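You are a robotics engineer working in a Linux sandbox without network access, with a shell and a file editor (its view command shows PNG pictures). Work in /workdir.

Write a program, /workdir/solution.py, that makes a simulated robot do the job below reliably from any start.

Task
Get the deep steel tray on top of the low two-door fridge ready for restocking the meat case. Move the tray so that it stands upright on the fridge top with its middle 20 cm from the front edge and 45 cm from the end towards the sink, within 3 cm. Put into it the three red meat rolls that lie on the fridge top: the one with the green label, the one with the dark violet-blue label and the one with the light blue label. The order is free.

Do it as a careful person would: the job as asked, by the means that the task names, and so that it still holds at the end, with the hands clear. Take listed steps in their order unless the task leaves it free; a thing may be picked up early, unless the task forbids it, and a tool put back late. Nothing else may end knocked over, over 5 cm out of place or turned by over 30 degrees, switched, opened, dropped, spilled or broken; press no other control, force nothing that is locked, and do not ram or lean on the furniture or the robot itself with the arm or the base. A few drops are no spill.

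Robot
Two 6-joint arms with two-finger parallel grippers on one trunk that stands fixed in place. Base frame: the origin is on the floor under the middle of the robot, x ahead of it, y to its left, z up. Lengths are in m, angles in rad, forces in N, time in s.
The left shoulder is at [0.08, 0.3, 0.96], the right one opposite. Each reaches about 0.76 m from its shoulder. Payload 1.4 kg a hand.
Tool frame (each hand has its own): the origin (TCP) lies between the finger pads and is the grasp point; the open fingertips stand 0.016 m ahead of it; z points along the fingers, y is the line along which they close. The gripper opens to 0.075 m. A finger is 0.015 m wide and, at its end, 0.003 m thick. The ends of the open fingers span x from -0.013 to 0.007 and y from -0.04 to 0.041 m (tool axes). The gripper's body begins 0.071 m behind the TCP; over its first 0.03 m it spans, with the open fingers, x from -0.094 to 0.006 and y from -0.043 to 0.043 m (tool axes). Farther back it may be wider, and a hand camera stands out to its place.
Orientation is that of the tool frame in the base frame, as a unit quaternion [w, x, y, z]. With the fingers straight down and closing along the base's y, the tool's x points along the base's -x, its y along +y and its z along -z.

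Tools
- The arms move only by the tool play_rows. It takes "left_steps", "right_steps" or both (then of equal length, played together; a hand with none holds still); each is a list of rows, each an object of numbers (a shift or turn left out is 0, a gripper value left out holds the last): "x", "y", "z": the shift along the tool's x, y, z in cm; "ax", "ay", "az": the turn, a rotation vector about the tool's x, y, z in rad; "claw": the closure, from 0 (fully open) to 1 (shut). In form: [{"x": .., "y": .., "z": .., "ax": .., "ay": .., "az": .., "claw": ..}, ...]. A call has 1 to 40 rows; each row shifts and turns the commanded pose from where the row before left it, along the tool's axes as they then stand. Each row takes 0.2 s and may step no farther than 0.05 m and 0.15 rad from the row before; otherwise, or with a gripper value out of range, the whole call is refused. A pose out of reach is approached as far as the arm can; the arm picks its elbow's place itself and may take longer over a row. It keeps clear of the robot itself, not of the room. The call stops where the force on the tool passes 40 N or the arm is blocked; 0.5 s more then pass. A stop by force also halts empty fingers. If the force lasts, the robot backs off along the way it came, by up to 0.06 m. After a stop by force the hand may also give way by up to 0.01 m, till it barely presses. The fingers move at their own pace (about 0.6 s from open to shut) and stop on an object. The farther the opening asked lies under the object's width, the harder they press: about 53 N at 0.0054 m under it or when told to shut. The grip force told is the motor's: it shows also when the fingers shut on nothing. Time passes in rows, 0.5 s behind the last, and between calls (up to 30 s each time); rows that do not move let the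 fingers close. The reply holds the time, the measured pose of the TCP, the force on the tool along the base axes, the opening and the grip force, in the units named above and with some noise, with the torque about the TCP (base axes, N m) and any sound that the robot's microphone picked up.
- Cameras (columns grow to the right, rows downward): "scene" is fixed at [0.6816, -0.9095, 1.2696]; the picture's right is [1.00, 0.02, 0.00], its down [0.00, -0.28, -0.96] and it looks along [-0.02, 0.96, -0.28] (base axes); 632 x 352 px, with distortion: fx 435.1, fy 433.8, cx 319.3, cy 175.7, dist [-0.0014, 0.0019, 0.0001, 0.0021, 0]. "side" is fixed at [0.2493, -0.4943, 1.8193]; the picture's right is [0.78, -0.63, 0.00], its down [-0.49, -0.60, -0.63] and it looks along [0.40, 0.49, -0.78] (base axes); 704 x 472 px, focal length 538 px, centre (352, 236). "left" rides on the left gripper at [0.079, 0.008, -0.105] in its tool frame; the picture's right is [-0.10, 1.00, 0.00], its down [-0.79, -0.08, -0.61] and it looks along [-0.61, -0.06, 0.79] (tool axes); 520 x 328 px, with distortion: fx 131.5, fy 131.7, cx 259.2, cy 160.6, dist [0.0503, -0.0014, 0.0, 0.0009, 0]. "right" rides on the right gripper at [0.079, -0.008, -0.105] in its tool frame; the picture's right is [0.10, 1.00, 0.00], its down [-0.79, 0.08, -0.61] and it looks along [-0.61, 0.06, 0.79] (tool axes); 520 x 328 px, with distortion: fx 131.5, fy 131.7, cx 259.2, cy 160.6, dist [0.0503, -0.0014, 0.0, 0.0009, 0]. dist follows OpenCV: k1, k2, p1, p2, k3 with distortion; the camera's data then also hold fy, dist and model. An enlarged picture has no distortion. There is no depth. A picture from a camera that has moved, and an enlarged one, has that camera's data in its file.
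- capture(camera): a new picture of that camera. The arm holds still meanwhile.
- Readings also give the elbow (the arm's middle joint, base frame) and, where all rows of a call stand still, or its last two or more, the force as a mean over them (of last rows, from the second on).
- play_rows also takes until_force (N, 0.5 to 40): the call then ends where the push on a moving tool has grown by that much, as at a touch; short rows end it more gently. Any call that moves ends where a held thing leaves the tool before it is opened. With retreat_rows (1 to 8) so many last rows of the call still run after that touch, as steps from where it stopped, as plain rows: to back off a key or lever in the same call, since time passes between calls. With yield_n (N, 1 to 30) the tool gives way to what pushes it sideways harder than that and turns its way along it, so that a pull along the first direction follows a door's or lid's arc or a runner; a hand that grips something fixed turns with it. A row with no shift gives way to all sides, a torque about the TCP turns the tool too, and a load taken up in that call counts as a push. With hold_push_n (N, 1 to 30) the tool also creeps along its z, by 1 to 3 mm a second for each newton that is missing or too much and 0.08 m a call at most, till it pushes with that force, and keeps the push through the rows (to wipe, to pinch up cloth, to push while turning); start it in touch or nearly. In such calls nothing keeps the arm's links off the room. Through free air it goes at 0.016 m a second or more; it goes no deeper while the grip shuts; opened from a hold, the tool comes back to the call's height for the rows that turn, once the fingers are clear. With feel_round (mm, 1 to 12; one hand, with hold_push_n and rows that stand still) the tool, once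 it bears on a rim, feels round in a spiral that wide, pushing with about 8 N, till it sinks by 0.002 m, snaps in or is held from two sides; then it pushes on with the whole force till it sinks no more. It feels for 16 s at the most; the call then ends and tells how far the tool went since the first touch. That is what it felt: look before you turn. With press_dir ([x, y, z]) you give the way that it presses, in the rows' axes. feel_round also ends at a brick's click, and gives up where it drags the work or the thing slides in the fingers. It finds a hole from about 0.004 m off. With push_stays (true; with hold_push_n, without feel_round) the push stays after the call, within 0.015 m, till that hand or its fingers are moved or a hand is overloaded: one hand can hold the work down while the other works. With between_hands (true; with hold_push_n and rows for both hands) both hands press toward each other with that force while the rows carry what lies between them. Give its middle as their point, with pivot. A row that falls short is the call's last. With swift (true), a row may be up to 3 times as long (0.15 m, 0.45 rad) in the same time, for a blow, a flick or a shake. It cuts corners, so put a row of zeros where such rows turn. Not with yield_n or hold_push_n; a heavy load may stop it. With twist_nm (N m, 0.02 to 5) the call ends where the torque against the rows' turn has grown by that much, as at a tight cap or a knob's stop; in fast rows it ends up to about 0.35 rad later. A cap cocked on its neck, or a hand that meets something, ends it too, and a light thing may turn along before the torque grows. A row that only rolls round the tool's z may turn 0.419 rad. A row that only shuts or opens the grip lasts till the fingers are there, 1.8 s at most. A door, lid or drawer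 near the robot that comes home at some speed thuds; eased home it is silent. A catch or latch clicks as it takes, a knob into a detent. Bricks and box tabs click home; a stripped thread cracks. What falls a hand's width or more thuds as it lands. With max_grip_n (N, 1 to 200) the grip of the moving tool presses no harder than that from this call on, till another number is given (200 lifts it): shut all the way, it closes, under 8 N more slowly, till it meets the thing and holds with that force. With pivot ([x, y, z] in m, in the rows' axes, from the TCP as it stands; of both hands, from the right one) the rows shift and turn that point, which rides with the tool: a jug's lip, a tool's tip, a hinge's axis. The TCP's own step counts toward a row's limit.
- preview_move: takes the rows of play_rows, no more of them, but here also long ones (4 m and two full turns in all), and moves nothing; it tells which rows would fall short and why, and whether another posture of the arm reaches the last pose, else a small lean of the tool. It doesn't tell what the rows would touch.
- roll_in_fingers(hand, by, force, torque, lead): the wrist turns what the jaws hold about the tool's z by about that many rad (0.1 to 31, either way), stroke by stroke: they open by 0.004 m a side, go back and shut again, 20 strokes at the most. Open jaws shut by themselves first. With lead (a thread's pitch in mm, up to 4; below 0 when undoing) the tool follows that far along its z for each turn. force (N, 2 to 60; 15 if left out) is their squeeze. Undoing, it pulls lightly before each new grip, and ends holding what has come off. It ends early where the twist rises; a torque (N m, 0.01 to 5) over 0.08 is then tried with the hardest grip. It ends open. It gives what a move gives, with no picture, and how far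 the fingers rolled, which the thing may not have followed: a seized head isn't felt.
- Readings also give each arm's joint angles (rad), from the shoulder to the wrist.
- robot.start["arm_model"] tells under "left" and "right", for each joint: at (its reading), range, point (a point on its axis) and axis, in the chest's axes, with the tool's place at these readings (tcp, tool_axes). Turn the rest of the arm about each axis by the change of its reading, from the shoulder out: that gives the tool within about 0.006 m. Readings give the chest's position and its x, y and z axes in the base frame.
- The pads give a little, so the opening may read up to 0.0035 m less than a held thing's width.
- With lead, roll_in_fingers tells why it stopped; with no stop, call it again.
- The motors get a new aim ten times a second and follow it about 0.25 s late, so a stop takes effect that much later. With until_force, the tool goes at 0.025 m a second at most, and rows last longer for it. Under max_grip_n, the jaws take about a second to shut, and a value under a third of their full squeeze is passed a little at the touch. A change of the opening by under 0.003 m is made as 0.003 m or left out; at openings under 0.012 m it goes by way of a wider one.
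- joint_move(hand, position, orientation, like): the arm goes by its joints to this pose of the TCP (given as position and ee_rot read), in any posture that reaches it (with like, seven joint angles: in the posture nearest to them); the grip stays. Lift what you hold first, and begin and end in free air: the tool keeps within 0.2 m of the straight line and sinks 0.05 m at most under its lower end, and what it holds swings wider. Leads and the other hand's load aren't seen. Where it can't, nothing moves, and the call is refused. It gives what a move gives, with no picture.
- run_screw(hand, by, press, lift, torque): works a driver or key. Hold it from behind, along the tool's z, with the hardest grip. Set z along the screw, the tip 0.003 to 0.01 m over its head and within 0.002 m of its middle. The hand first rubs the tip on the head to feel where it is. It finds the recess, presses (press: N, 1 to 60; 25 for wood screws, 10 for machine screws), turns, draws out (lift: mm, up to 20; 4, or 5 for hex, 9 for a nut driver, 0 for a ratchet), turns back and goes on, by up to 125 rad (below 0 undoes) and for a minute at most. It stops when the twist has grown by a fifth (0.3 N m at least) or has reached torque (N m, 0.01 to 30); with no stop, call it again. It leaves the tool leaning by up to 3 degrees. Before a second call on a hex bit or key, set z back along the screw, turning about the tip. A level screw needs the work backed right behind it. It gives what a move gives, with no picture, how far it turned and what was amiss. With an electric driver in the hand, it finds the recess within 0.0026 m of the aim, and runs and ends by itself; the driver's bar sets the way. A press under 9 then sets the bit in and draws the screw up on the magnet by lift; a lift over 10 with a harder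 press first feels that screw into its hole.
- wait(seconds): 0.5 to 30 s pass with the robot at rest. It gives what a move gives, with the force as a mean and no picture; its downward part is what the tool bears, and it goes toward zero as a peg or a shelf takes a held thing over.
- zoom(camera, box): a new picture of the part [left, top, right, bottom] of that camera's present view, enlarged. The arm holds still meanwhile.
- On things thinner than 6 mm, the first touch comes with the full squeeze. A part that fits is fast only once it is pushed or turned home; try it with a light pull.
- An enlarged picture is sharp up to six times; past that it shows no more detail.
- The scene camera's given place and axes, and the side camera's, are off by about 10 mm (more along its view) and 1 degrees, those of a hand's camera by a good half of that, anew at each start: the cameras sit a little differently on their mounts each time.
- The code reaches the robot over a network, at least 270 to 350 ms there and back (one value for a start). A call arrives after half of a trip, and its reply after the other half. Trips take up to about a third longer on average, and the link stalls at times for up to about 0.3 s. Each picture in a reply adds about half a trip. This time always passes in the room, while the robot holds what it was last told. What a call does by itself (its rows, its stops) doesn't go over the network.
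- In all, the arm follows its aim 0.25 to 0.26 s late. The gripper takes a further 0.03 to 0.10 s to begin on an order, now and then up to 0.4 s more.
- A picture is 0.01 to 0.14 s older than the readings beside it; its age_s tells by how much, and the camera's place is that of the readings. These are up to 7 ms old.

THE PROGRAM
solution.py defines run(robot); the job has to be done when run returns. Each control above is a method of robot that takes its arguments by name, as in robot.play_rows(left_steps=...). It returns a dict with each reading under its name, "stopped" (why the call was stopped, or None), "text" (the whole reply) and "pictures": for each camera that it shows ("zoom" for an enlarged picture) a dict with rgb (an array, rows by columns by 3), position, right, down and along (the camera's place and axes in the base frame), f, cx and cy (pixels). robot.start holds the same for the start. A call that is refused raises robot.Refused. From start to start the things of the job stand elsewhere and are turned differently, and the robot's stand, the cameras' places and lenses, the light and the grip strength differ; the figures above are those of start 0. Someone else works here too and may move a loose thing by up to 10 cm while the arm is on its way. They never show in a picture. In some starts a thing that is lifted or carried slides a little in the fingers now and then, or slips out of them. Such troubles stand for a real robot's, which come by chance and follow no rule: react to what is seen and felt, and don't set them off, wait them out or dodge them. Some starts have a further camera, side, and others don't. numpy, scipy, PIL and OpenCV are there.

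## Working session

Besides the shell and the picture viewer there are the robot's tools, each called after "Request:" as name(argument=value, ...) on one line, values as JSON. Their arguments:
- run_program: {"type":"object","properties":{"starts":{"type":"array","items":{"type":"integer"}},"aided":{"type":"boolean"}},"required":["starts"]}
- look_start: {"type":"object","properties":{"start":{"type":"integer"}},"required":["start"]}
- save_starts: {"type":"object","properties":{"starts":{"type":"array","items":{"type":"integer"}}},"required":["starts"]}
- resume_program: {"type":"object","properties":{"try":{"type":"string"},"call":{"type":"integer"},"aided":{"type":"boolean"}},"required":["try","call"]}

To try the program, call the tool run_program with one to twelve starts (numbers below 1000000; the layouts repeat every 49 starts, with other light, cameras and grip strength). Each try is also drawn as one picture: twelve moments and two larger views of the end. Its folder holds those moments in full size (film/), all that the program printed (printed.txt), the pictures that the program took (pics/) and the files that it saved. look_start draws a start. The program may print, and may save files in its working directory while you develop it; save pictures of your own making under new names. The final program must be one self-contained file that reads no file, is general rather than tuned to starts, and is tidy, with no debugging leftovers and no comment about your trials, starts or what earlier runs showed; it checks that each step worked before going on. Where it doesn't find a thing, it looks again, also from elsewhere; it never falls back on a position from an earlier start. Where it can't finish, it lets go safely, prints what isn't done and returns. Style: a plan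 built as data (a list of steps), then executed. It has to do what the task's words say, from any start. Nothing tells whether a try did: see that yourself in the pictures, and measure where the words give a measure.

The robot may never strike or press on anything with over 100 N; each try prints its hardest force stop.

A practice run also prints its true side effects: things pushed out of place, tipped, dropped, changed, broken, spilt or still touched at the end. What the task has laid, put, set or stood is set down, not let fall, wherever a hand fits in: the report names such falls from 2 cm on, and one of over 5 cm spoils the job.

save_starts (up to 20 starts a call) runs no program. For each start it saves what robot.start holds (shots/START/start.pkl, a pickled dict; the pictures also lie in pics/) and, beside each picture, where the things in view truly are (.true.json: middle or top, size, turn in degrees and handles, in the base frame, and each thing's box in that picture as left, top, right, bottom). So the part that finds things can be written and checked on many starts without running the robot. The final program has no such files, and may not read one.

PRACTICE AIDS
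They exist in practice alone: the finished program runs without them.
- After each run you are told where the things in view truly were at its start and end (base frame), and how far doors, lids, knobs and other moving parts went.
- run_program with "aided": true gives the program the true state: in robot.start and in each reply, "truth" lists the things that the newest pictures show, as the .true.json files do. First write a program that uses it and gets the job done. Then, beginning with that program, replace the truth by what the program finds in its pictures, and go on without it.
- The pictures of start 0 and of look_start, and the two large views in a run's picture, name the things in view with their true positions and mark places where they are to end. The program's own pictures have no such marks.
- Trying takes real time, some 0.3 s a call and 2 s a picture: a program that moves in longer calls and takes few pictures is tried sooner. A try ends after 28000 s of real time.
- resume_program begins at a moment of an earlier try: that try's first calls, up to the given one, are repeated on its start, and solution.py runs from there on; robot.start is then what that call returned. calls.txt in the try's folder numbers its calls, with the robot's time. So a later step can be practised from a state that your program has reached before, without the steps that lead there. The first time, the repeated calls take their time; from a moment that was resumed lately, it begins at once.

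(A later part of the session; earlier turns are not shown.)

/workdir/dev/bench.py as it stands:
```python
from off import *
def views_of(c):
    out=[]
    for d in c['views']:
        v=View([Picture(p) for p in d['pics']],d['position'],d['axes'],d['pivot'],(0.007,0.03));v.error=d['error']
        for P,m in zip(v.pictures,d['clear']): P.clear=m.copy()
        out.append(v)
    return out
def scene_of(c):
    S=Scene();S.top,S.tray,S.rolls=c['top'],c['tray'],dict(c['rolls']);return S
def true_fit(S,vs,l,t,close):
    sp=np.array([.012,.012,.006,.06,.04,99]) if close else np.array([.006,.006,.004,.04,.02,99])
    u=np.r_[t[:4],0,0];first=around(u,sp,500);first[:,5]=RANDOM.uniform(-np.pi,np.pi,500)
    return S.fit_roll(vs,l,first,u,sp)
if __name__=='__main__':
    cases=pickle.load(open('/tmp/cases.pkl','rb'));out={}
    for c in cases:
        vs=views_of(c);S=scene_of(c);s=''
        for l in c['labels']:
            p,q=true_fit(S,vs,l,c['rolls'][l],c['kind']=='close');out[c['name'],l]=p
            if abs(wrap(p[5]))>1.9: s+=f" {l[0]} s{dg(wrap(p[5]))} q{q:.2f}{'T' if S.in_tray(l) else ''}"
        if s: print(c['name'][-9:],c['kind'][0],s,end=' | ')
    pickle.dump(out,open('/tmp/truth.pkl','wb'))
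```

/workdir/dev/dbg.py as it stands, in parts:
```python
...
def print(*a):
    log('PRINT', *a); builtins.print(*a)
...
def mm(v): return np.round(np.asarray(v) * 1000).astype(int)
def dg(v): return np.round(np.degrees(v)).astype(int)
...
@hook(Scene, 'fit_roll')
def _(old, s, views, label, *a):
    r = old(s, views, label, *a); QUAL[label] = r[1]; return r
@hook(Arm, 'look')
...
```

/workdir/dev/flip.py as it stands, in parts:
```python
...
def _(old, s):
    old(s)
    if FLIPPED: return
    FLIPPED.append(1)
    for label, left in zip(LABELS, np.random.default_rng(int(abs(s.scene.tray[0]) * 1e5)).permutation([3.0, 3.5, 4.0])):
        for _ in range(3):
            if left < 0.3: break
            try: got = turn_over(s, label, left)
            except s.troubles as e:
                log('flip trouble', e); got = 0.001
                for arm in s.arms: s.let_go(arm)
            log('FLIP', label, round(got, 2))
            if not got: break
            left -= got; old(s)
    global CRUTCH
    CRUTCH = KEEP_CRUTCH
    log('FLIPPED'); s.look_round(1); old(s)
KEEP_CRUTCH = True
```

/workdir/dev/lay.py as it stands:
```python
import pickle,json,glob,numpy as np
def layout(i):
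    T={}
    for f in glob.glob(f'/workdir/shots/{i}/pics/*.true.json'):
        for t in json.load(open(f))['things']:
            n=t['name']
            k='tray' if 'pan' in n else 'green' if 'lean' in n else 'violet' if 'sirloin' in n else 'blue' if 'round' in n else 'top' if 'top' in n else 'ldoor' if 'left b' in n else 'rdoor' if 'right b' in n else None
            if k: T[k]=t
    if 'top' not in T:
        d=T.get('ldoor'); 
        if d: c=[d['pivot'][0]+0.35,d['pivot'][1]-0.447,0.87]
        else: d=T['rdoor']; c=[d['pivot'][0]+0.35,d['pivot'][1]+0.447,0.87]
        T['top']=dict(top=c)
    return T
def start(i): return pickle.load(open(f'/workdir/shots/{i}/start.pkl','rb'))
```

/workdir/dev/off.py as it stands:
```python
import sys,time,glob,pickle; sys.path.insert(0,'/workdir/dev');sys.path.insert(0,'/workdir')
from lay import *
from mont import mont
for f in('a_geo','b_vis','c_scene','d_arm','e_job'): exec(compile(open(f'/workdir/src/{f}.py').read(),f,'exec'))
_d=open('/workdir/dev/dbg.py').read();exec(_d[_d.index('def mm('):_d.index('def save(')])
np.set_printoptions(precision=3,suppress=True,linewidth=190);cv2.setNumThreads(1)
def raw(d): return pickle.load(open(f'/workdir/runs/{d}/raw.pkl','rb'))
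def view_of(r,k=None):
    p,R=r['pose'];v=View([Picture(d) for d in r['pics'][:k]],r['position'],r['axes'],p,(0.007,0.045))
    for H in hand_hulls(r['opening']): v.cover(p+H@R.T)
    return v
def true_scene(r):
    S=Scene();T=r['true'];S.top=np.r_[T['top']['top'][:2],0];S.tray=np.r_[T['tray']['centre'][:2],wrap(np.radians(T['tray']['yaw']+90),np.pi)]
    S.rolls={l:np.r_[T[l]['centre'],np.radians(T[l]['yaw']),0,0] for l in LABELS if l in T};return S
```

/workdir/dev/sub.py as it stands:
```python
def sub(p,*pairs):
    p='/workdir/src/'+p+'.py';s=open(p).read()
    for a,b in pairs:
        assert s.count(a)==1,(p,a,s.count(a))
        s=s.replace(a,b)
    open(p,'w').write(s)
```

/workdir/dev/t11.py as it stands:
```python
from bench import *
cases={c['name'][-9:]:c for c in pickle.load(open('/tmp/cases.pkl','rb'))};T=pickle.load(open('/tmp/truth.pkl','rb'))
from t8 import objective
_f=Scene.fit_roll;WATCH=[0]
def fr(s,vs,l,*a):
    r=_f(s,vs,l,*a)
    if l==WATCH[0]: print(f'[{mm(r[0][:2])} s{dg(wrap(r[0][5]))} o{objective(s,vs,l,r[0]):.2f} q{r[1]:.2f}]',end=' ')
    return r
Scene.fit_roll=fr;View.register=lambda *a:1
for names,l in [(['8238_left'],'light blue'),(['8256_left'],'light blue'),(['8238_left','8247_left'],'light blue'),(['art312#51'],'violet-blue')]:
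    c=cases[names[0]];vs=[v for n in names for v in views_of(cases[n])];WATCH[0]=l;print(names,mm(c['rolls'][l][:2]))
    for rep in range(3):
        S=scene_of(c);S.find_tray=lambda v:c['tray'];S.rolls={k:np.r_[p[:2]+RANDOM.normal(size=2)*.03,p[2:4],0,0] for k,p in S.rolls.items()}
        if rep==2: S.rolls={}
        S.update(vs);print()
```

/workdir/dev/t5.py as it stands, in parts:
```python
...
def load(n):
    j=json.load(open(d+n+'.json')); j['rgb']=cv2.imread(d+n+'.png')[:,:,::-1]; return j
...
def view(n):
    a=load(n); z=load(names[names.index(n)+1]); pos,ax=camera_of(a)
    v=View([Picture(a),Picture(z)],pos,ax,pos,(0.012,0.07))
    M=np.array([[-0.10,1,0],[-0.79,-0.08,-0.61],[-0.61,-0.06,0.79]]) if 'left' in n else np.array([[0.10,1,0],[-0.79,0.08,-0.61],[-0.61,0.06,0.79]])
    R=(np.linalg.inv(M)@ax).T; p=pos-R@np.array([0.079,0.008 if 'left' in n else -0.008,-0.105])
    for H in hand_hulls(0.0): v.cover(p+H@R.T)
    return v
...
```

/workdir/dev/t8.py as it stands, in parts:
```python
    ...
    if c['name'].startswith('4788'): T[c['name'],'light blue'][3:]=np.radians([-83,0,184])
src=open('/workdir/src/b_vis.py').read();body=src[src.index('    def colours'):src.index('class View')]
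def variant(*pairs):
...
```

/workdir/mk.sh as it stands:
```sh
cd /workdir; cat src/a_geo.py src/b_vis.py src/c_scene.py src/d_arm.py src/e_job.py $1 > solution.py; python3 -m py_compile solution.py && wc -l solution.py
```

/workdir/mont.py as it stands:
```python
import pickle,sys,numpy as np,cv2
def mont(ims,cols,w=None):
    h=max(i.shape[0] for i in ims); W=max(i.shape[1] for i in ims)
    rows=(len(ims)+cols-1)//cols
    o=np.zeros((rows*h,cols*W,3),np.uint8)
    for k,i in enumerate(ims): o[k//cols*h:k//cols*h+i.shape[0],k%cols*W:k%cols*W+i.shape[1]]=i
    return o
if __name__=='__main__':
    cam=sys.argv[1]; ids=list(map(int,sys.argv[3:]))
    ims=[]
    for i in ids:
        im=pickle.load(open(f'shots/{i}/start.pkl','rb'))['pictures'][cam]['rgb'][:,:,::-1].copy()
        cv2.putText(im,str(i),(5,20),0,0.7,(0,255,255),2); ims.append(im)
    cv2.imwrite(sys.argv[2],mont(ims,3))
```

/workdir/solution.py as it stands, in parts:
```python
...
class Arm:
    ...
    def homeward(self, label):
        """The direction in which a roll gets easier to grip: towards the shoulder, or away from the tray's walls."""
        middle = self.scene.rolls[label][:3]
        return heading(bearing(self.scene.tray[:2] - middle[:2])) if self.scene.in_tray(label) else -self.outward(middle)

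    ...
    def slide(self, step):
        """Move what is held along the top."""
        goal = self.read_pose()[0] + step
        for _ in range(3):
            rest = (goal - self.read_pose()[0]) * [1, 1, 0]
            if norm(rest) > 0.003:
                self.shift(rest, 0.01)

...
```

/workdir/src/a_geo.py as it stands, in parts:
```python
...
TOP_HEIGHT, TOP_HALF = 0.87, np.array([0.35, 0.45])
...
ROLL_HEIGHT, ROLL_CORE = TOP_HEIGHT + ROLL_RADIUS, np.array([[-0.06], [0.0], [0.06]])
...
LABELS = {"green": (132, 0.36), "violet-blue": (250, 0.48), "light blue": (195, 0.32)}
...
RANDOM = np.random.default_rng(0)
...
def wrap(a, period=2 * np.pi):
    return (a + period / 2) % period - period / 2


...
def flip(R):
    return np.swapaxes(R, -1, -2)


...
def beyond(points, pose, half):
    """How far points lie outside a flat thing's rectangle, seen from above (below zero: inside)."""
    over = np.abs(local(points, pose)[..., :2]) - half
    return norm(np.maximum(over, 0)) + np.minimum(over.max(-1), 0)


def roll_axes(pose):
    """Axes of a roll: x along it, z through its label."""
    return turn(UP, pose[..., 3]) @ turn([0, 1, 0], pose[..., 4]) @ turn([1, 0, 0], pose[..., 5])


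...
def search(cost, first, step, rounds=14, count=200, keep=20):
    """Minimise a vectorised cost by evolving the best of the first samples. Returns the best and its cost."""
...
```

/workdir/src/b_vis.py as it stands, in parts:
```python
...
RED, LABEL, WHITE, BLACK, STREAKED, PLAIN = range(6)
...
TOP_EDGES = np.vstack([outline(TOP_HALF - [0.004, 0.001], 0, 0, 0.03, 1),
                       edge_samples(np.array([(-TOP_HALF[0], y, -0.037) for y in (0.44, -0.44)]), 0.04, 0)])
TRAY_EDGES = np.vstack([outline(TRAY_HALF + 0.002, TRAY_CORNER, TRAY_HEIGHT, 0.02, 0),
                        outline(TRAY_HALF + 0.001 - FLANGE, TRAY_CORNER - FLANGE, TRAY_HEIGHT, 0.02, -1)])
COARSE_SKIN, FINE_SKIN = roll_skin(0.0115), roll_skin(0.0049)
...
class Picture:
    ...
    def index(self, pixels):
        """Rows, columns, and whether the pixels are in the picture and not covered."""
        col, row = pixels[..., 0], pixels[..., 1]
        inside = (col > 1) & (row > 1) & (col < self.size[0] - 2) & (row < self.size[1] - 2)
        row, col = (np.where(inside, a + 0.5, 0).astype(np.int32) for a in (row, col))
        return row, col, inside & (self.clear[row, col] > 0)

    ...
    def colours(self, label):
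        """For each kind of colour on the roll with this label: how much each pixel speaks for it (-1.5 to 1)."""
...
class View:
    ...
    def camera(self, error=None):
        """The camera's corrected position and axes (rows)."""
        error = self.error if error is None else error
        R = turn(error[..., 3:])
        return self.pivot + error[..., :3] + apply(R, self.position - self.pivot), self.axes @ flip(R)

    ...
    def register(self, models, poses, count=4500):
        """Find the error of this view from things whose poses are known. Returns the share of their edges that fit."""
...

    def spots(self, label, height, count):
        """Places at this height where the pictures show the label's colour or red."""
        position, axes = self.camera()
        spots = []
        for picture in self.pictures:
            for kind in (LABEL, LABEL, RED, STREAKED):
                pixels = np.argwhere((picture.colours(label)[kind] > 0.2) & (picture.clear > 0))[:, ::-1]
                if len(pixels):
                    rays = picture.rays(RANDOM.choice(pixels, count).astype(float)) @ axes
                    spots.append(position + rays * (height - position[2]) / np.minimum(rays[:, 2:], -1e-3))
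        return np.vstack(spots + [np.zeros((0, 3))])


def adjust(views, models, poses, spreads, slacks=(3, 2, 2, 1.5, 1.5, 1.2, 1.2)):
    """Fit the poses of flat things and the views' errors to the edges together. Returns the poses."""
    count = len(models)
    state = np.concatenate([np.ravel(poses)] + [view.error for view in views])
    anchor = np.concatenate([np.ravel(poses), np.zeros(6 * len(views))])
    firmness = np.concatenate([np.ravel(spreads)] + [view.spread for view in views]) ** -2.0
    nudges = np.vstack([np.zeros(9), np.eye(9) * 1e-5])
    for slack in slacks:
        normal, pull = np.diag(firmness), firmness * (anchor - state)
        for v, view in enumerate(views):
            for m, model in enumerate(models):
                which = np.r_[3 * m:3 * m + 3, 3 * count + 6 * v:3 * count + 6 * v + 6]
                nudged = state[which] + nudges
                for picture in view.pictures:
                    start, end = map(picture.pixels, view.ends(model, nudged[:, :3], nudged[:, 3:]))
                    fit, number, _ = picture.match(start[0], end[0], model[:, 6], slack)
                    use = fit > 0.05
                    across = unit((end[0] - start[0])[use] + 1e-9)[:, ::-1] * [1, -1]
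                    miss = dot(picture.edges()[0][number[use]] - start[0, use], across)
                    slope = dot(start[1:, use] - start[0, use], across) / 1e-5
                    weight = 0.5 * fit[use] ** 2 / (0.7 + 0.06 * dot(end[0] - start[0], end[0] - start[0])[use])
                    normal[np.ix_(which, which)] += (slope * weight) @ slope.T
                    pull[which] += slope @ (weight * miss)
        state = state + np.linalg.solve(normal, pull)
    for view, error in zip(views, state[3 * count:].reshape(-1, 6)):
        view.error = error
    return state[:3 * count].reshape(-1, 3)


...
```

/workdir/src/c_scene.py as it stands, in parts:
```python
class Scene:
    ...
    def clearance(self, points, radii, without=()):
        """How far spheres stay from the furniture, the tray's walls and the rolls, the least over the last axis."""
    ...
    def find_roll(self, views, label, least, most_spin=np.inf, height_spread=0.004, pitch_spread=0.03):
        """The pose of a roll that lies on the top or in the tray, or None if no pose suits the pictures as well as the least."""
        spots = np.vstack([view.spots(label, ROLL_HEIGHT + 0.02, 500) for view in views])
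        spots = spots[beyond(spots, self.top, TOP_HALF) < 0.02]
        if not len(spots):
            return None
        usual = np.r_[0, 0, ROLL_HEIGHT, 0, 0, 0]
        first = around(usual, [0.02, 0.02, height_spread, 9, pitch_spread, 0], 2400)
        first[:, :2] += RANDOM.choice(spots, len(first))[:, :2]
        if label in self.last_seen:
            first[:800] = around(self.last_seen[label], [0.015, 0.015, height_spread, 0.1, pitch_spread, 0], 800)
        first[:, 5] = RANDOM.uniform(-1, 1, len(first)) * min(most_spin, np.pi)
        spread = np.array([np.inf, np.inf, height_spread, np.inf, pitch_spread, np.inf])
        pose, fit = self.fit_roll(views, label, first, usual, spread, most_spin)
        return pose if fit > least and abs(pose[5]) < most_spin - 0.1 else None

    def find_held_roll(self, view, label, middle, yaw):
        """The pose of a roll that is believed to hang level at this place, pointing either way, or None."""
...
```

```bash
cd /workdir/dev && python3 - <<'EOF'
from sub import sub
sub('a_geo',('''def around(middle''','''def best_of(cost, firsts, step, **options):
    """The best result of separate searches from several sets of first samples."""
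    return min((search(cost, first, step, **options) for first in firsts), key=lambda result: result[1])[0]


def around(middle'''))
sub('b_vis',('''where the pictures show the label's colour or red.''','''where the pictures show the colours of the roll with this label.'''),
('for kind in (LABEL, LABEL, RED, STREAKED):','for kind in (LABEL, LABEL, RED, STREAKED, WHITE):'))
sub('c_scene',
('''        rough = search(partial(cost, skin=COARSE_SKIN, most_spin=most_spin), first, step, rounds=12, count=150)[0]
        end_for_end = rough * [1, 1, 1, 1, -1, -1] + [0, 0, 0, np.pi, 0, 0]
        results = [search(partial(cost, skin=FINE_SKIN), around(start, step / 3, 150), step / 2, count=50, keep=10)
                   for start in (rough, end_for_end)]
        pose = min(results, key=lambda result: result[1])[0]
''','''        parts = np.array_split(first, len(first) // 800)
        rough = best_of(partial(cost, skin=COARSE_SKIN, most_spin=most_spin), parts, step, rounds=10, count=120, keep=15)
        either_way = [around(start, step / 3, 150) for start in (rough, rough * [1, 1, 1, 1, -1, -1] + [0, 0, 0, np.pi, 0, 0])]
        pose = best_of(partial(cost, skin=FINE_SKIN), either_way, step / 2, count=50, keep=10)
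'''),
('pitch_spread, 0], 2400)','pitch_spread, 0], 2400 if most_spin < np.pi else 4800)'),
('[0.015, 0.015, height_spread, 0.1, pitch_spread, 0], 800)','[0.025, 0.025, height_spread, 0.1, pitch_spread, 0], 800)'),
('first[::2, 3] += np.pi','first[800:, 3] += np.pi'),
('''first the rolls that show their labels. Tells whether all are found.''','''first the rolls that show their labels. Tells whether all are plain to see.'''),
('''        for least, most_spin in ((0.3, 1.8), (0.12, 1.8), (0.12, np.inf)):
            for label in LABELS:
                if label not in self.rolls and (pose := self.find_roll(views, label, least, most_spin)) is not None:
                    self.rolls[label] = pose
        return len(self.rolls) == len(LABELS)
''','''        counts = []
        for least, most_spin in ((0.3, 1.8), (0.12, 1.8), (0.15, np.inf)):
            for label in LABELS:
                if label not in self.rolls and (pose := self.find_roll(views, label, least, most_spin)) is not None:
                    self.rolls[label] = pose
            counts.append(len(self.rolls))
        return counts[0] == len(LABELS)
'''))
sub('e_job',('also from other lookouts where something is missing.','also from other lookouts where something is hard to see.'))
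EOF
export OMP_NUM_THREADS=1 OPENBLAS_NUM_THREADS=1; time (python3 t11.py > /tmp/o1 2>&1 & python3 t10.py src close > /tmp/o2 2>&1; wait); cat /tmp/o1 /tmp/o2
```

```text
['8238_left'] [ 725 -313]
[[ 730 -314] s-167 o0.19 q0.31] [[ 730 -314] s-167 o0.19 q0.32] [[ 729 -315] s-170 o0.20 q0.31] 
[[555 511] s131 o0.06 q0.14] [[ 729 -314] s-168 o0.20 q0.32] [[ 729 -314] s-169 o0.20 q0.31] 
[[632 502] s-174 o0.08 q0.24] [[651 505] s148 o0.09 q0.28] [[628 527] s-171 o0.10 q0.21] 
['8256_left'] [ 725 -313]
[[ 732 -315] s-168 o0.19 q0.29] [[ 729 -313] s-168 o0.19 q0.30] [[ 730 -314] s-169 o0.20 q0.31] 
[[ 732 -312] s-165 o0.18 q0.30] [[ 731 -311] s-163 o0.18 q0.31] [[ 730 -313] s-168 o0.19 q0.30] 
[[646 504] s142 o0.08 q0.26] [[650 501] s178 o0.09 q0.30] [[586 524] s-169 o0.09 q0.19] 
['8238_left', '8247_left'] [ 725 -313]
[[ 742 -321] s-128 o0.10 q0.20] [[ 730 -315] s-168 o0.20 q0.31] [[ 730 -314] s-169 o0.20 q0.32] 
[[ 730 -315] s-170 o0.20 q0.31] [[ 731 -314] s-169 o0.20 q0.32] [[ 731 -314] s-171 o0.20 q0.31] 
[[ 730 -315] s-169 o0.20 q0.31] [[624 514] s145 o0.08 q0.16] [[624 515] s143 o0.09 q0.17] 
['art312#51'] [495 405]
[[499 413] s153 o0.31 q0.36] [[518 416] s-161 o0.29 q0.33] [[496 405] s157 o0.33 q0.37] 
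[[502 414] s156 o0.31 q0.36] [[501 412] s158 o0.31 q0.35] [[497 406] s158 o0.33 q0.38] 
[[501 417] s154 o0.27 q0.31] [[523 419] s-156 o0.27 q0.30] [[498 406] s159 o0.33 q0.37] 
art301#13 g s-47 e7 y0 q0.43  | art301#25 v s-45 e7 y5 q0.34  | art301#52 l s16 e7 y4 q0.54  | art305#45 v s-149 e8 y1 q0.39  | art305#70 l s115 e7 y4 q0.50  | art312#37 v s-153 e21 y1 q0.32  | art318#13 g s2 e6 y13 q0.60  | art326#13 g s34 e12 y0 q0.43  | art109#33 l s114 e13 y3 q0.51  | 
close front 46 miss 0 err [2.887 5.877] yaw [1.  4.5] q [0.335 0.433 0.547]
close back 7 miss 0 err [ 6.642 16.616] yaw [1.  3.4] q [0.322 0.363 0.418]
real	1m8.406s
user	1m32.720s
sys	0m1.102s
```

```bash
cd /workdir/dev && python3 - <<'EOF'
from sub import sub
s=open('/workdir/src/b_vis.py').read()
old=s[s.index('    def spots('):s.index('\n\ndef adjust')]
sub('b_vis',(old,'''    def spots(self, label, height):
        """For each picture and each colour of the roll with this label: the places at this height that show it."""
        position, axes = self.camera()
        for picture in self.pictures:
            for kind in (LABEL, RED, STREAKED, WHITE):
                pixels = np.argwhere((picture.colours(label)[kind] > 0.2) & (picture.clear > 0))[:, ::-1]
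                rays = picture.rays(RANDOM.permutation(pixels)[:4000].astype(float)) @ axes
                yield position + rays * (height - position[2]) / np.minimum(rays[:, 2:], -1e-3)
'''))
sub('c_scene',('''        spots = np.vstack([view.spots(label, ROLL_HEIGHT + 0.02, 500) for view in views])
        spots = spots[beyond(spots, self.top, TOP_HALF) < 0.02]
        if not len(spots):
            return None
''','''        def free(spots):
            return spots[(beyond(spots, self.top, TOP_HALF) < 0) & (self.clearance(spots[:, None], 0.01, ("top", label)) > 0)]

        groups = [free(spots) for view in views for spots in view.spots(label, ROLL_HEIGHT + 0.02)]
        spots = np.vstack([np.tile(spots, (20, 1))[:500] for spots in groups])
        if not len(spots):
            return None
'''))
EOF
export OMP_NUM_THREADS=1 OPENBLAS_NUM_THREADS=1; time (python3 t11.py > /tmp/o1 2>&1 & python3 t10.py src close > /tmp/o2 2>&1; wait); cat /tmp/o1 /tmp/o2
```

```text
['8238_left'] [ 725 -313]
[[ 729 -314] s-163 o0.18 q0.30] [[ 732 -315] s-166 o0.19 q0.32] [[ 730 -316] s-170 o0.20 q0.31] 
[[ 728 -314] s-167 o0.19 q0.30] [[ 730 -313] s-167 o0.19 q0.32] [[ 730 -316] s-169 o0.20 q0.31] 
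[[538 531] s-126 o0.03 q0.06] [[ 730 -314] s-169 o0.20 q0.32] [[ 730 -315] s-171 o0.20 q0.32] 
['8256_left'] [ 725 -313]
[[ 729 -312] s-170 o0.19 q0.31] [[ 732 -314] s-167 o0.19 q0.31] [[ 730 -313] s-170 o0.19 q0.30] 
[[ 729 -312] s-165 o0.18 q0.30] [[ 729 -314] s-164 o0.17 q0.27] [[ 730 -313] s-169 o0.19 q0.30] 
[[640 507] s138 o0.08 q0.24] [[660 500] s177 o0.09 q0.32] [[631 525] s-171 o0.10 q0.21] 
['8238_left', '8247_left'] [ 725 -313]
[[ 728 -313] s-169 o0.20 q0.31] [[ 731 -315] s-165 o0.19 q0.30] [[ 729 -313] s-168 o0.20 q0.31] 
[[ 730 -315] s-164 o0.19 q0.30] [[ 729 -314] s-167 o0.19 q0.30] [[ 730 -314] s-170 o0.20 q0.32] 
[[ 732 -313] s-165 o0.19 q0.31] [[ 730 -314] s-168 o0.20 q0.31] [[ 731 -314] s-168 o0.20 q0.32] 
['art312#51'] [495 405]
[[498 407] s157 o0.33 q0.37] [[498 407] s156 o0.33 q0.37] [[499 407] s159 o0.33 q0.37] 
[[516 409] s-161 o0.30 q0.35] [[518 412] s-154 o0.30 q0.34] [[498 406] s161 o0.32 q0.37] 
[[504 419] s150 o0.27 q0.32] [[499 408] s160 o0.33 q0.36] [[497 406] s158 o0.33 q0.37] 
art301#16 g s-71 e9 y15 q0.29  | art301#25 v s-45 e9 y7 q0.34  | art301#37 v s13 e10 y3 q0.53  | art305#45 v s-149 e8 y4 q0.37  | art305#53 g s-15 e11 y2 q0.47  | art305#70 l s115 e8 y5 q0.51  | art312#37 v s-153 e15 y0 q0.31  | art318#13 g s2 e5 y12 q0.60  | art326#13 g s34 e13 y1 q0.43  | art109#33 l s114 e12 y3 q0.50  | 
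close front 46 miss 0 err [2.498 7.021] yaw [1.  5.5] q [0.287 0.429 0.551]
close back 7 miss 0 err [ 7.628 13.197] yaw [1.  4.4] q [0.31  0.345 0.436]
real	1m8.991s
user	1m31.723s
sys	0m1.061s
```

```bash
cd /workdir/dev && cat > t12.py <<'EOF'
from bench import *
import off,bench
G=dict(off.__dict__)
for f in('a_geo','b_vis','c_scene','d_arm','e_job'): exec(compile(open(f'/workdir/{sys.argv[1]}/{f}.py').read(),f,'exec'),G)
for k in('View','Picture','Scene'): setattr(bench,k,G[k])
cases=[c for c in pickle.load(open('/tmp/cases.pkl','rb')) if c['kind']=='close'];D=[];t0=time.time()
for c in cases:
    vs=views_of(c);S=scene_of(c);l=c['labels'][0];P=[]
    for rep in range(2):
        p=c['rolls'][l];S.last_seen={l:np.r_[p[:2]+RANDOM.normal(size=2)*.008,p[2],p[3]+np.pi*rep,0,0]}
        p=S.find_roll(vs,l,.16,height_spread=.006,pitch_spread=.04);P.append(np.full(6,9.) if p is None else p)
    d=P[0]-P[1];t=c['rolls'][l];A=roll_axes(t);e=(P[0]-t)[:3]@A
    D.append([*np.abs(d[:3]@A)*1000,abs(dg(wrap(d[3],np.pi))),*np.abs(e)*1000,abs(dg(wrap(P[0][3]-t[3],np.pi)))])
print(sys.argv[1],'repeat along/across/up/yaw, vs truth along/across/up/yaw',(time.time()-t0)/len(cases)/2);print(np.percentile(D,[50,75,90,97],axis=0).round(1))
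EOF
export OMP_NUM_THREADS=1 OPENBLAS_NUM_THREADS=1; python3 t12.py src > /tmp/o1 2>&1 & python3 t12.py src_final0 > /tmp/o2 2>&1; wait; cat /tmp/o1 /tmp/o2
```

```text
src repeat along/across/up/yaw, vs truth along/across/up/yaw 0.42273638383397516
[[ 1.4  0.7  1.3  1.   3.2  3.8  2.2  1. ]
 [ 2.7  1.3  1.8  1.   5.4  7.8  3.7  2. ]
 [ 4.1  2.6  2.6  2.  11.7 10.5  7.5  5.8]
 [ 5.8  5.6  3.8  4.4 17.  12.3 14.4 10.9]]
src_final0 repeat along/across/up/yaw, vs truth along/across/up/yaw 0.1713630680767995
[[ 1.5  0.9  1.4  1.   3.1  3.4  2.1  1. ]
 [ 3.2  1.6  4.2  2.   5.4  6.5  3.3  3. ]
 [ 4.1  3.5  5.9  3.8 12.5 10.   5.3  4. ]
 [ 6.6 13.   9.2 16.  19.3 12.1 14.4  5.4]]
```

```bash
cd /workdir/dev && cat > t13.py <<'EOF'
from off import *
import off
G=dict(off.__dict__)
for f in('a_geo','b_vis','c_scene','d_arm','e_job'): exec(compile(open(f'/workdir/{sys.argv[1]}/{f}.py').read(),f,'exec'),G)
for k in('View','Picture','Scene'): setattr(off,k,G[k])
rng=np.random.default_rng(1);E=[]
for d in sorted(glob.glob('/workdir/runs/02[46]_*')):
    for k,r in enumerate(R:=raw(d.split('/')[-1])):
        if r['side']!='right' or len(r['pics'])<2: continue
        for l in LABELS:
            t=r['true'].get(l)
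            if t and t['centre'][2]>0.96 and r['pics'][1]['f']>350:
                S=true_scene(r);v=view_of(r);v.register([TOP_EDGES,TRAY_EDGES],[S.top,S.tray],1500);c=np.array(t['centre']);y=np.radians(t['yaw'])
                p=S.find_held_roll(v,l,c+rng.normal(size=3)*[.008,.004,.006],y+np.pi*rng.integers(2))
                E.append([99]*4 if p is None else [*np.abs(p[:3]-c)*1000,abs(dg(p[4]))])
                if p is None or abs(wrap(p[5]))>2: print(d[-3:],l[0],None if p is None else (mm(p[:3]-c),dg(wrap(p[4:]))),end=' | ')
print('\n',sys.argv[1],len(E));print(np.percentile(E,[50,75,90,97],axis=0).round(1))
EOF
export OMP_NUM_THREADS=1 OPENBLAS_NUM_THREADS=1; python3 t13.py src > /tmp/o1 2>&1 & python3 t13.py src_final0 > /tmp/o2 2>&1; wait; cat /tmp/o1 /tmp/o2; cd ..; sed -i 's/^KEEP_CRUTCH = True/KEEP_CRUTCH = False/' dev/flip.py; sed -i 's/^def _(old, s, views, label, \*a):/def _(old, s, views, label, *a, **k):/; s/r = old(s, views, label, \*a); QUAL/r = old(s, views, label, *a, **k); QUAL/' dev/dbg.py; sed -i 's/for _ in range(3):\n            if left/XX/' dev/flip.py; python3 - <<'EOF'
s=open('/workdir/dev/flip.py').read()
s=s.replace("for _ in range(3):\n            if left","for _ in range(5):\n            if left").replace("if not got: break","if got < 0.45: break").replace("[3.0, 3.5, 4.0]","[2.8, 3.1, 3.4]")
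open('/workdir/dev/flip.py','w').write(s)
EOF
sh mk.sh "dev/dbg.py dev/flip.py"
```

```text
301 g (array([2, 3, 2]), array([   0, -121])) | 305 v (array([4, 3, 3]), array([  2, 154])) | 312 v (array([2, 4, 1]), array([  0, 154])) | 
 src 44
[[1.5 2.7 1.6 1. ]
 [2.8 4.2 3.3 2. ]
 [3.9 7.2 5.5 3. ]
 [5.1 8.9 6.7 3.7]]
114 l None | 301 v None | 305 v None | 312 v None | 326 g None | 
 src_final0 44
[[ 2.1  4.1  1.8  1. ]
 [ 4.4  6.5  4.6  3. ]
 [71.2 74.1 71.5 70.5]
 [99.  99.  99.  99. ]]
1526 solution.py
```

Request:
run_program(starts=[350,354,361,367,340], aided=true)

```text
start 350: the program ran to its end; ended at 1374 s after 455 calls; force stops 0; side effects: none; picture: runs/027_start350/film.png
truly, at the start (base frame, m): steel pan middle [0.575, 0.214, 0.92], turned -90.0 degrees; bench fridge top top [0.648, 0.08, 0.87], turned -90.0 degrees; one-pound lean beef roll middle [0.485, -0.311, 0.901], turned 161.0 degrees; one-pound ground sirloin roll middle [0.387, -0.116, 0.901], turned -59.0 degrees; one-pound ground round roll middle [0.748, -0.203, 0.901], turned -123.0 degrees
truly, at the end (base frame, m): steel pan middle [0.497, 0.082, 0.92], turned -91.0 degrees; bench fridge top top [0.648, 0.08, 0.87], turned -90.0 degrees; one-pound lean beef roll middle [0.489, -0.023, 0.905], turned -178.0 degrees; one-pound ground sirloin roll middle [0.516, 0.163, 0.905], turned 17.0 degrees; one-pound ground round roll middle [0.496, 0.054, 0.905], turned 179.0 degrees
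truly, parts that move: lid release turns from 0 (shut) to 14 (open) degrees: -0 at the start, -0 to -0 on the way, -0 at the end; right bench fridge door turns from 0 (shut) to 105 (open) degrees: 0 at the start, 0 to 0 on the way, 0 at the end; left bench fridge door turns from 0 (shut) to 105 (open) degrees: 0 at the start, 0 to 0 on the way, 0 at the end
The tray is at its place with the three rolls in it.

start 354: the program ran to its end; ended at 2362 s after 739 calls; force stops 0; side effects: none; picture: runs/027_start354/film.png
truly, at the start (base frame, m): steel pan middle [0.693, 0.189, 0.92], turned -90.0 degrees; bench fridge top top [0.698, 0.08, 0.87], turned -90.0 degrees; one-pound lean beef roll middle [0.574, -0.293, 0.901], turned 56.0 degrees; one-pound ground sirloin roll middle [0.525, -0.065, 0.901], turned -180.0 degrees; one-pound ground round roll middle [0.83, -0.186, 0.901], turned -62.0 degrees; left bench fridge door middle [0.37, 0.303, 0.546], turned to 0.0 degrees (shut 0.0, open 105.0); right bench fridge door middle [0.37, -0.143, 0.546], turned to 0.0 degrees (shut 0.0, open 105.0)
truly, at the end (base frame, m): steel pan middle [0.552, 0.088, 0.92], turned -87.0 degrees; bench fridge top top [0.698, 0.08, 0.87], turned -90.0 degrees; one-pound lean beef roll middle [0.567, -0.014, 0.905], turned 9.0 degrees; one-pound ground sirloin roll middle [0.544, 0.177, 0.905], turned -175.0 degrees; one-pound ground round roll middle [0.551, 0.059, 0.905], turned 9.0 degrees
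truly, parts that move: left bench fridge door turns from 0 (shut) to 105 (open) degrees: 0 at the start, 0 to 0 on the way, 0 at the end; right bench fridge door turns from 0 (shut) to 105 (open) degrees: 0 at the start, 0 to 0 on the way, 0 at the end; lid release turns from 0 (shut) to 14 (open) degrees: -0 at the start, -0 to -0 on the way, -0 at the end
While putting the light blue roll into the tray: the light blue roll isn't to be seen
The tray is at its place with the three rolls in it.

start 361: the program ran to its end; ended at 1543 s after 534 calls; force stops 0; side effects: none; picture: runs/027_start361/film.png
truly, at the start (base frame, m): steel pan middle [0.65, 0.229, 0.92], turned -90.0 degrees; bench fridge top top [0.698, 0.08, 0.87], turned -90.0 degrees; one-pound lean beef roll middle [0.585, -0.298, 0.901], turned -103.0 degrees; one-pound ground sirloin roll middle [0.559, -0.114, 0.901], turned 162.0 degrees; one-pound ground round roll middle [0.774, -0.239, 0.901], turned -149.0 degrees; left bench fridge door middle [0.37, 0.303, 0.546], turned to 0.0 degrees (shut 0.0, open 105.0); right bench fridge door middle [0.37, -0.143, 0.546], turned to 0.0 degrees (shut 0.0, open 105.0)
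truly, at the end (base frame, m): steel pan middle [0.55, 0.089, 0.92], turned -89.0 degrees; bench fridge top top [0.698, 0.08, 0.87], turned -90.0 degrees; one-pound lean beef roll middle [0.553, -0.009, 0.905], turned 180.0 degrees; one-pound ground sirloin roll middle [0.542, 0.171, 0.905], turned -180.0 degrees; one-pound ground round roll middle [0.549, 0.069, 0.905], turned -177.0 degrees
truly, parts that move: left bench fridge door turns from 0 (shut) to 105 (open) degrees: 0 at the start, 0 to 0 on the way, 0 at the end; right bench fridge door turns from 0 (shut) to 105 (open) degrees: 0 at the start, 0 to 0 on the way, 0 at the end; lid release turns from 0 (shut) to 14 (open) degrees: -0 at the start, -0 to -0 on the way, -0 at the end
The tray is at its place with the three rolls in it.

start 367: the program ran to its end; ended at 1873 s after 622 calls; force stops 0; side effects: none; picture: runs/027_start367/film.png
truly, at the start (base frame, m): steel pan middle [0.527, 0.27, 0.92], turned -90.0 degrees; bench fridge top top [0.698, 0.13, 0.87], turned -90.0 degrees; one-pound lean beef roll middle [0.599, -0.224, 0.901], turned -101.0 degrees; one-pound ground sirloin roll middle [0.425, -0.113, 0.901], turned 135.0 degrees; one-pound ground round roll middle [0.819, -0.228, 0.901], turned 114.0 degrees; left bench fridge door middle [0.37, 0.353, 0.546], turned to 0.0 degrees (shut 0.0, open 105.0); right bench fridge door middle [0.37, -0.093, 0.546], turned to 0.0 degrees (shut 0.0, open 105.0)
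truly, at the end (base frame, m): steel pan middle [0.549, 0.135, 0.92], turned -92.0 degrees; bench fridge top top [0.698, 0.13, 0.87], turned -90.0 degrees; one-pound lean beef roll middle [0.544, 0.222, 0.905], turned 175.0 degrees; one-pound ground sirloin roll middle [0.562, 0.044, 0.905], turned 168.0 degrees; one-pound ground round roll middle [0.545, 0.134, 0.905], turned 171.0 degrees
truly, parts that move: left bench fridge door turns from 0 (shut) to 105 (open) degrees: 0 at the start, 0 to 0 on the way, 0 at the end; right bench fridge door turns from 0 (shut) to 105 (open) degrees: 0 at the start, 0 to 0 on the way, 0 at the end
The tray is at its place with the three rolls in it.

start 340: the program ran to its end; ended at 1704 s after 573 calls; force stops 0; side effects: none; picture: runs/027_start340/film.png
truly, at the start (base frame, m): steel pan middle [0.45, 0.21, 0.92], turned -90.0 degrees; bench fridge top top [0.698, 0.13, 0.87], turned -90.0 degrees; one-pound lean beef roll middle [0.516, -0.239, 0.901], turned 3.0 degrees; one-pound ground sirloin roll middle [0.555, -0.053, 0.901], turned -33.0 degrees; one-pound ground round roll middle [0.721, -0.248, 0.901], turned -170.0 degrees; right bench fridge door middle [0.37, -0.093, 0.546], turned to 0.0 degrees (shut 0.0, open 105.0)
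truly, at the end (base frame, m): steel pan middle [0.547, 0.137, 0.92], turned -90.0 degrees; bench fridge top top [0.698, 0.13, 0.87], turned -90.0 degrees; one-pound lean beef roll middle [0.538, 0.218, 0.905], turned 2.0 degrees; one-pound ground sirloin roll middle [0.547, 0.031, 0.905], turned 4.0 degrees; one-pound ground round roll middle [0.539, 0.105, 0.905], turned -177.0 degrees
truly, parts that move: right bench fridge door turns from 0 (shut) to 105 (open) degrees: 0 at the start, 0 to 0 on the way, 0 at the end; left bench fridge door turns from 0 (shut) to 105 (open) degrees: 0 at the start, 0 to 0 on the way, 0 at the end; lid release turns from 0 (shut) to 14 (open) degrees: -0 at the start, -0 to -0 on the way, -0 at the end
The tray is at its place with the three rolls in it.
```

```bash
cd /workdir && sh mk.sh && cp -r src src_027 && for d in runs/027_*; do echo "$d crutch $(grep -c CRUTCH $d/log.txt) $(grep cpu $d/log.txt)"; sed -n '/FLIPPED/,$p' $d/log.txt | grep SURVEY | grep -oE " [gvl](\[[^]]*\]-?[0-9]+,s-?[0-9]+,q[-0-9.]+e\[[^]]*\]-?[0-9]+| MISSING q[-0-9.]+)" | python3 -c "
import sys,re
n=0;bad=[];back=0
for l in sys.stdin:
    n+=1
    if 'MISS' in l: bad.append(l.strip());continue
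    s=int(re.search(r',s(-?\d+)',l).group(1));e=[int(x) for x in re.search(r'e\[(.*?)\]',l).group(1).split()]
    back+=abs(s)>115
    if max(map(abs,e))>15: bad.append(l.strip())
print('  n',n,'back',back,bad[:6],len(bad))"; done; grep -n -B4 -A3 "PRINT While" runs/027_start354/log.txt | cut -c1-230
```

```text
1343 solution.py
runs/027_start340 crutch 0  1702 cpu 311
  n 27 back 9 [] 0
runs/027_start350 crutch 0  1372 cpu 245
  n 24 back 5 [] 0
runs/027_start354 crutch 0  2360 cpu 475
  n 39 back 7 ['l MISSING q0.09'] 1
runs/027_start361 crutch 0  1541 cpu 262
  n 27 back 6 [] 0
runs/027_start367 crutch 1  1871 cpu 344
  n 30 back 2 [] 0
108- 1765   grip right 0.0621 43.6
109- 1769   slide [-99 -12   0] [-100  -13   -1] [ 1 -2  0]
110- 1771   open right [ 662 -227  909] [ 2 -2  2] 0.075
111- 1853 SURVEY d33 #105  tray[493 300]1e[ 2 -2]1 g[505 196]7,s-22,q0.51e[ 3 -4 -2]0 v[490 390]-177,s112,q0.33e[ 2  1 -1]0 l MISSING q0.09
112: 1853 PRINT While putting the light blue roll into the tray: the light blue roll isn't to be seen
113- 1942 SURVEY d34 #111  tray[493 300]1e[ 2 -2]1 g[505 196]8,s-21,q0.52e[ 3 -3 -2]1 v[489 391]-177,s111,q0.32e[ 2  1 -1]0 l[ 666 -222]-61,s167,q0.37e[4 1 0]2
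114- 1942 TAKE right light blue BesideTray
115- 1969   roll d35 #112  l[ 669 -225]-62,s0,q0.32e[ 7 -3  0]1 arm [-2  2  1] [1 1 0]
```

```bash
cd /workdir/dev && python3 - <<'EOF'
from sub import sub
sub('e_job',('''            arm.slide(0.1 * arm.homeward(label))
''','''            step = 0.1 * arm.homeward(label)
            arm.slide(step)
            self.scene.rolls[label][:3] += step
'''))
EOF
cd .. && sh mk.sh && awk 'length>135' solution.py; grep -n -i -E "open\(|imwrite|pickle|truth|debug|trial|crutch" solution.py; cp solution.py final_028.py; sed -n '/    def fit_roll/,/^# -----/p' solution.py; python3 -c "print([ (s, s%49) for s in (4788,10486,11207,12345,13579,14862,15930,16444)], [s%49 for s in (1203,2417,3561,4788,5902,7134,8259,9376)])"
```

```text
1345 solution.py
    def fit_roll(self, views, label, first, usual, spread, most_spin=np.inf):
        """The pose of a roll that suits the pictures best without straying far from the usual, and how well it suits them."""
        def cost(poses, skin, most_spin=np.inf):
            fit = sum(view.likeness(label, poses, skin, self.tray)[0] for view in views) / sum(whole)
            overlap = -self.clearance(roll_core(poses[:, :3], poses[:, 3]), ROLL_RADIUS - 0.02, ("top", "tray", label))
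            overhang = beyond(poses[:, :3], self.top, TOP_HALF) - 0.01
            excess = np.maximum([10 * overlap, 30 * overhang, np.abs(poses[:, 5]) - most_spin], 0).sum(0)
            return 0.003 * norm(wrap(poses - usual, np.pi) / spread) ** 2 + excess - fit

        whole = [len(view.pictures) * 0.0093 / norm(np.median(first[:, :3], 0) - view.position) ** 2 for view in views]
        step = np.minimum(spread, [0.02, 0.02, 0.02, 0.5, 0.5, 0.8])
        parts = np.array_split(first, len(first) // 800)
        rough = best_of(partial(cost, skin=COARSE_SKIN, most_spin=most_spin), parts, step, rounds=10, count=120, keep=15)
        either_way = [around(start, step / 3, 150) for start in (rough, rough * [1, 1, 1, 1, -1, -1] + [0, 0, 0, np.pi, 0, 0])]
        pose = best_of(partial(cost, skin=FINE_SKIN), either_way, step / 2, count=50, keep=10)
        fits = [view.likeness(label, pose[None], FINE_SKIN, self.tray)[:, 0] for view in views]
        return pose, max(found / max(total, 0.25 * size) for (found, total), size in zip(fits, whole))

    def find_roll(self, views, label, least, most_spin=np.inf, height_spread=0.004, pitch_spread=0.03):
        """The pose of a roll that lies on the top or in the tray, or None if no pose suits the pictures as well as the least."""
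        def free(spots):
            return spots[(beyond(spots, self.top, TOP_HALF) < 0) & (self.clearance(spots[:, None], 0.01, ("top", label)) > 0)]

        groups = [free(spots) for view in views for spots in view.spots(label, ROLL_HEIGHT + 0.02)]
        spots = np.vstack([np.tile(spots, (20, 1))[:500] for spots in groups])
        if not len(spots):
            return None
        usual = np.r_[0, 0, ROLL_HEIGHT, 0, 0, 0]
        first = around(usual, [0.02, 0.02, height_spread, 9, pitch_spread, 0], 2400 if most_spin < np.pi else 4800)
        first[:, :2] += RANDOM.choice(spots, len(first))[:, :2]
        if label in self.last_seen:
            first[:800] = around(self.last_seen[label], [0.025, 0.025, height_spread, 0.1, pitch_spread, 0], 800)
        first[:, 5] = RANDOM.uniform(-1, 1, len(first)) * min(most_spin, np.pi)
        spread = np.array([np.inf, np.inf, height_spread, np.inf, pitch_spread, np.inf])
        pose, fit = self.fit_roll(views, label, first, usual, spread, most_spin)
        return pose if fit > least and abs(pose[5]) < most_spin - 0.1 else None

    def find_held_roll(self, view, label, middle, yaw):
        """The pose of a roll that is believed to hang level at this place, pointing either way, or None."""
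        for picture in view.pictures:
            picture.clear[picture.colours(label)[BLACK] > 0] = 0    # the dark fingers
        usual, spread = np.r_[middle, yaw, 0, 0], np.array([0.012, 0.004, 0.008, 0.03, 0.06, 99.0])
        first = around(usual, 1.5 * spread, 1600)
        first[800:, 3] += np.pi
        pose, fit = self.fit_roll([view], label, first, usual, spread)
        return pose if fit > 0.08 else None

    def update(self, views):
        """Find the tray and the rolls in the views, first the rolls that show their labels. Tells whether all are plain to see."""
        views = [view for view in views if view.register([TOP_EDGES], [self.top]) > 0.3]
        tray = self.find_tray(views) if views else None
        if tray is None:
            return False
        self.last_seen.update(self.rolls)
        self.tray, self.rolls = tray, {}
        counts = []
        for least, most_spin in ((0.3, 1.8), (0.12, 1.8), (0.15, np.inf)):
            for label in LABELS:
                if label not in self.rolls and (pose := self.find_roll(views, label, least, most_spin)) is not None:
                    self.rolls[label] = pose
            counts.append(len(self.rolls))
        return counts[0] == len(LABELS)


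# ---------------------------------------------------------------- moving
[(4788, 35), (10486, 0), (11207, 35), (12345, 46), (13579, 6), (14862, 15), (15930, 5), (16444, 29)] [27, 16, 33, 35, 22, 29, 27, 17]
```

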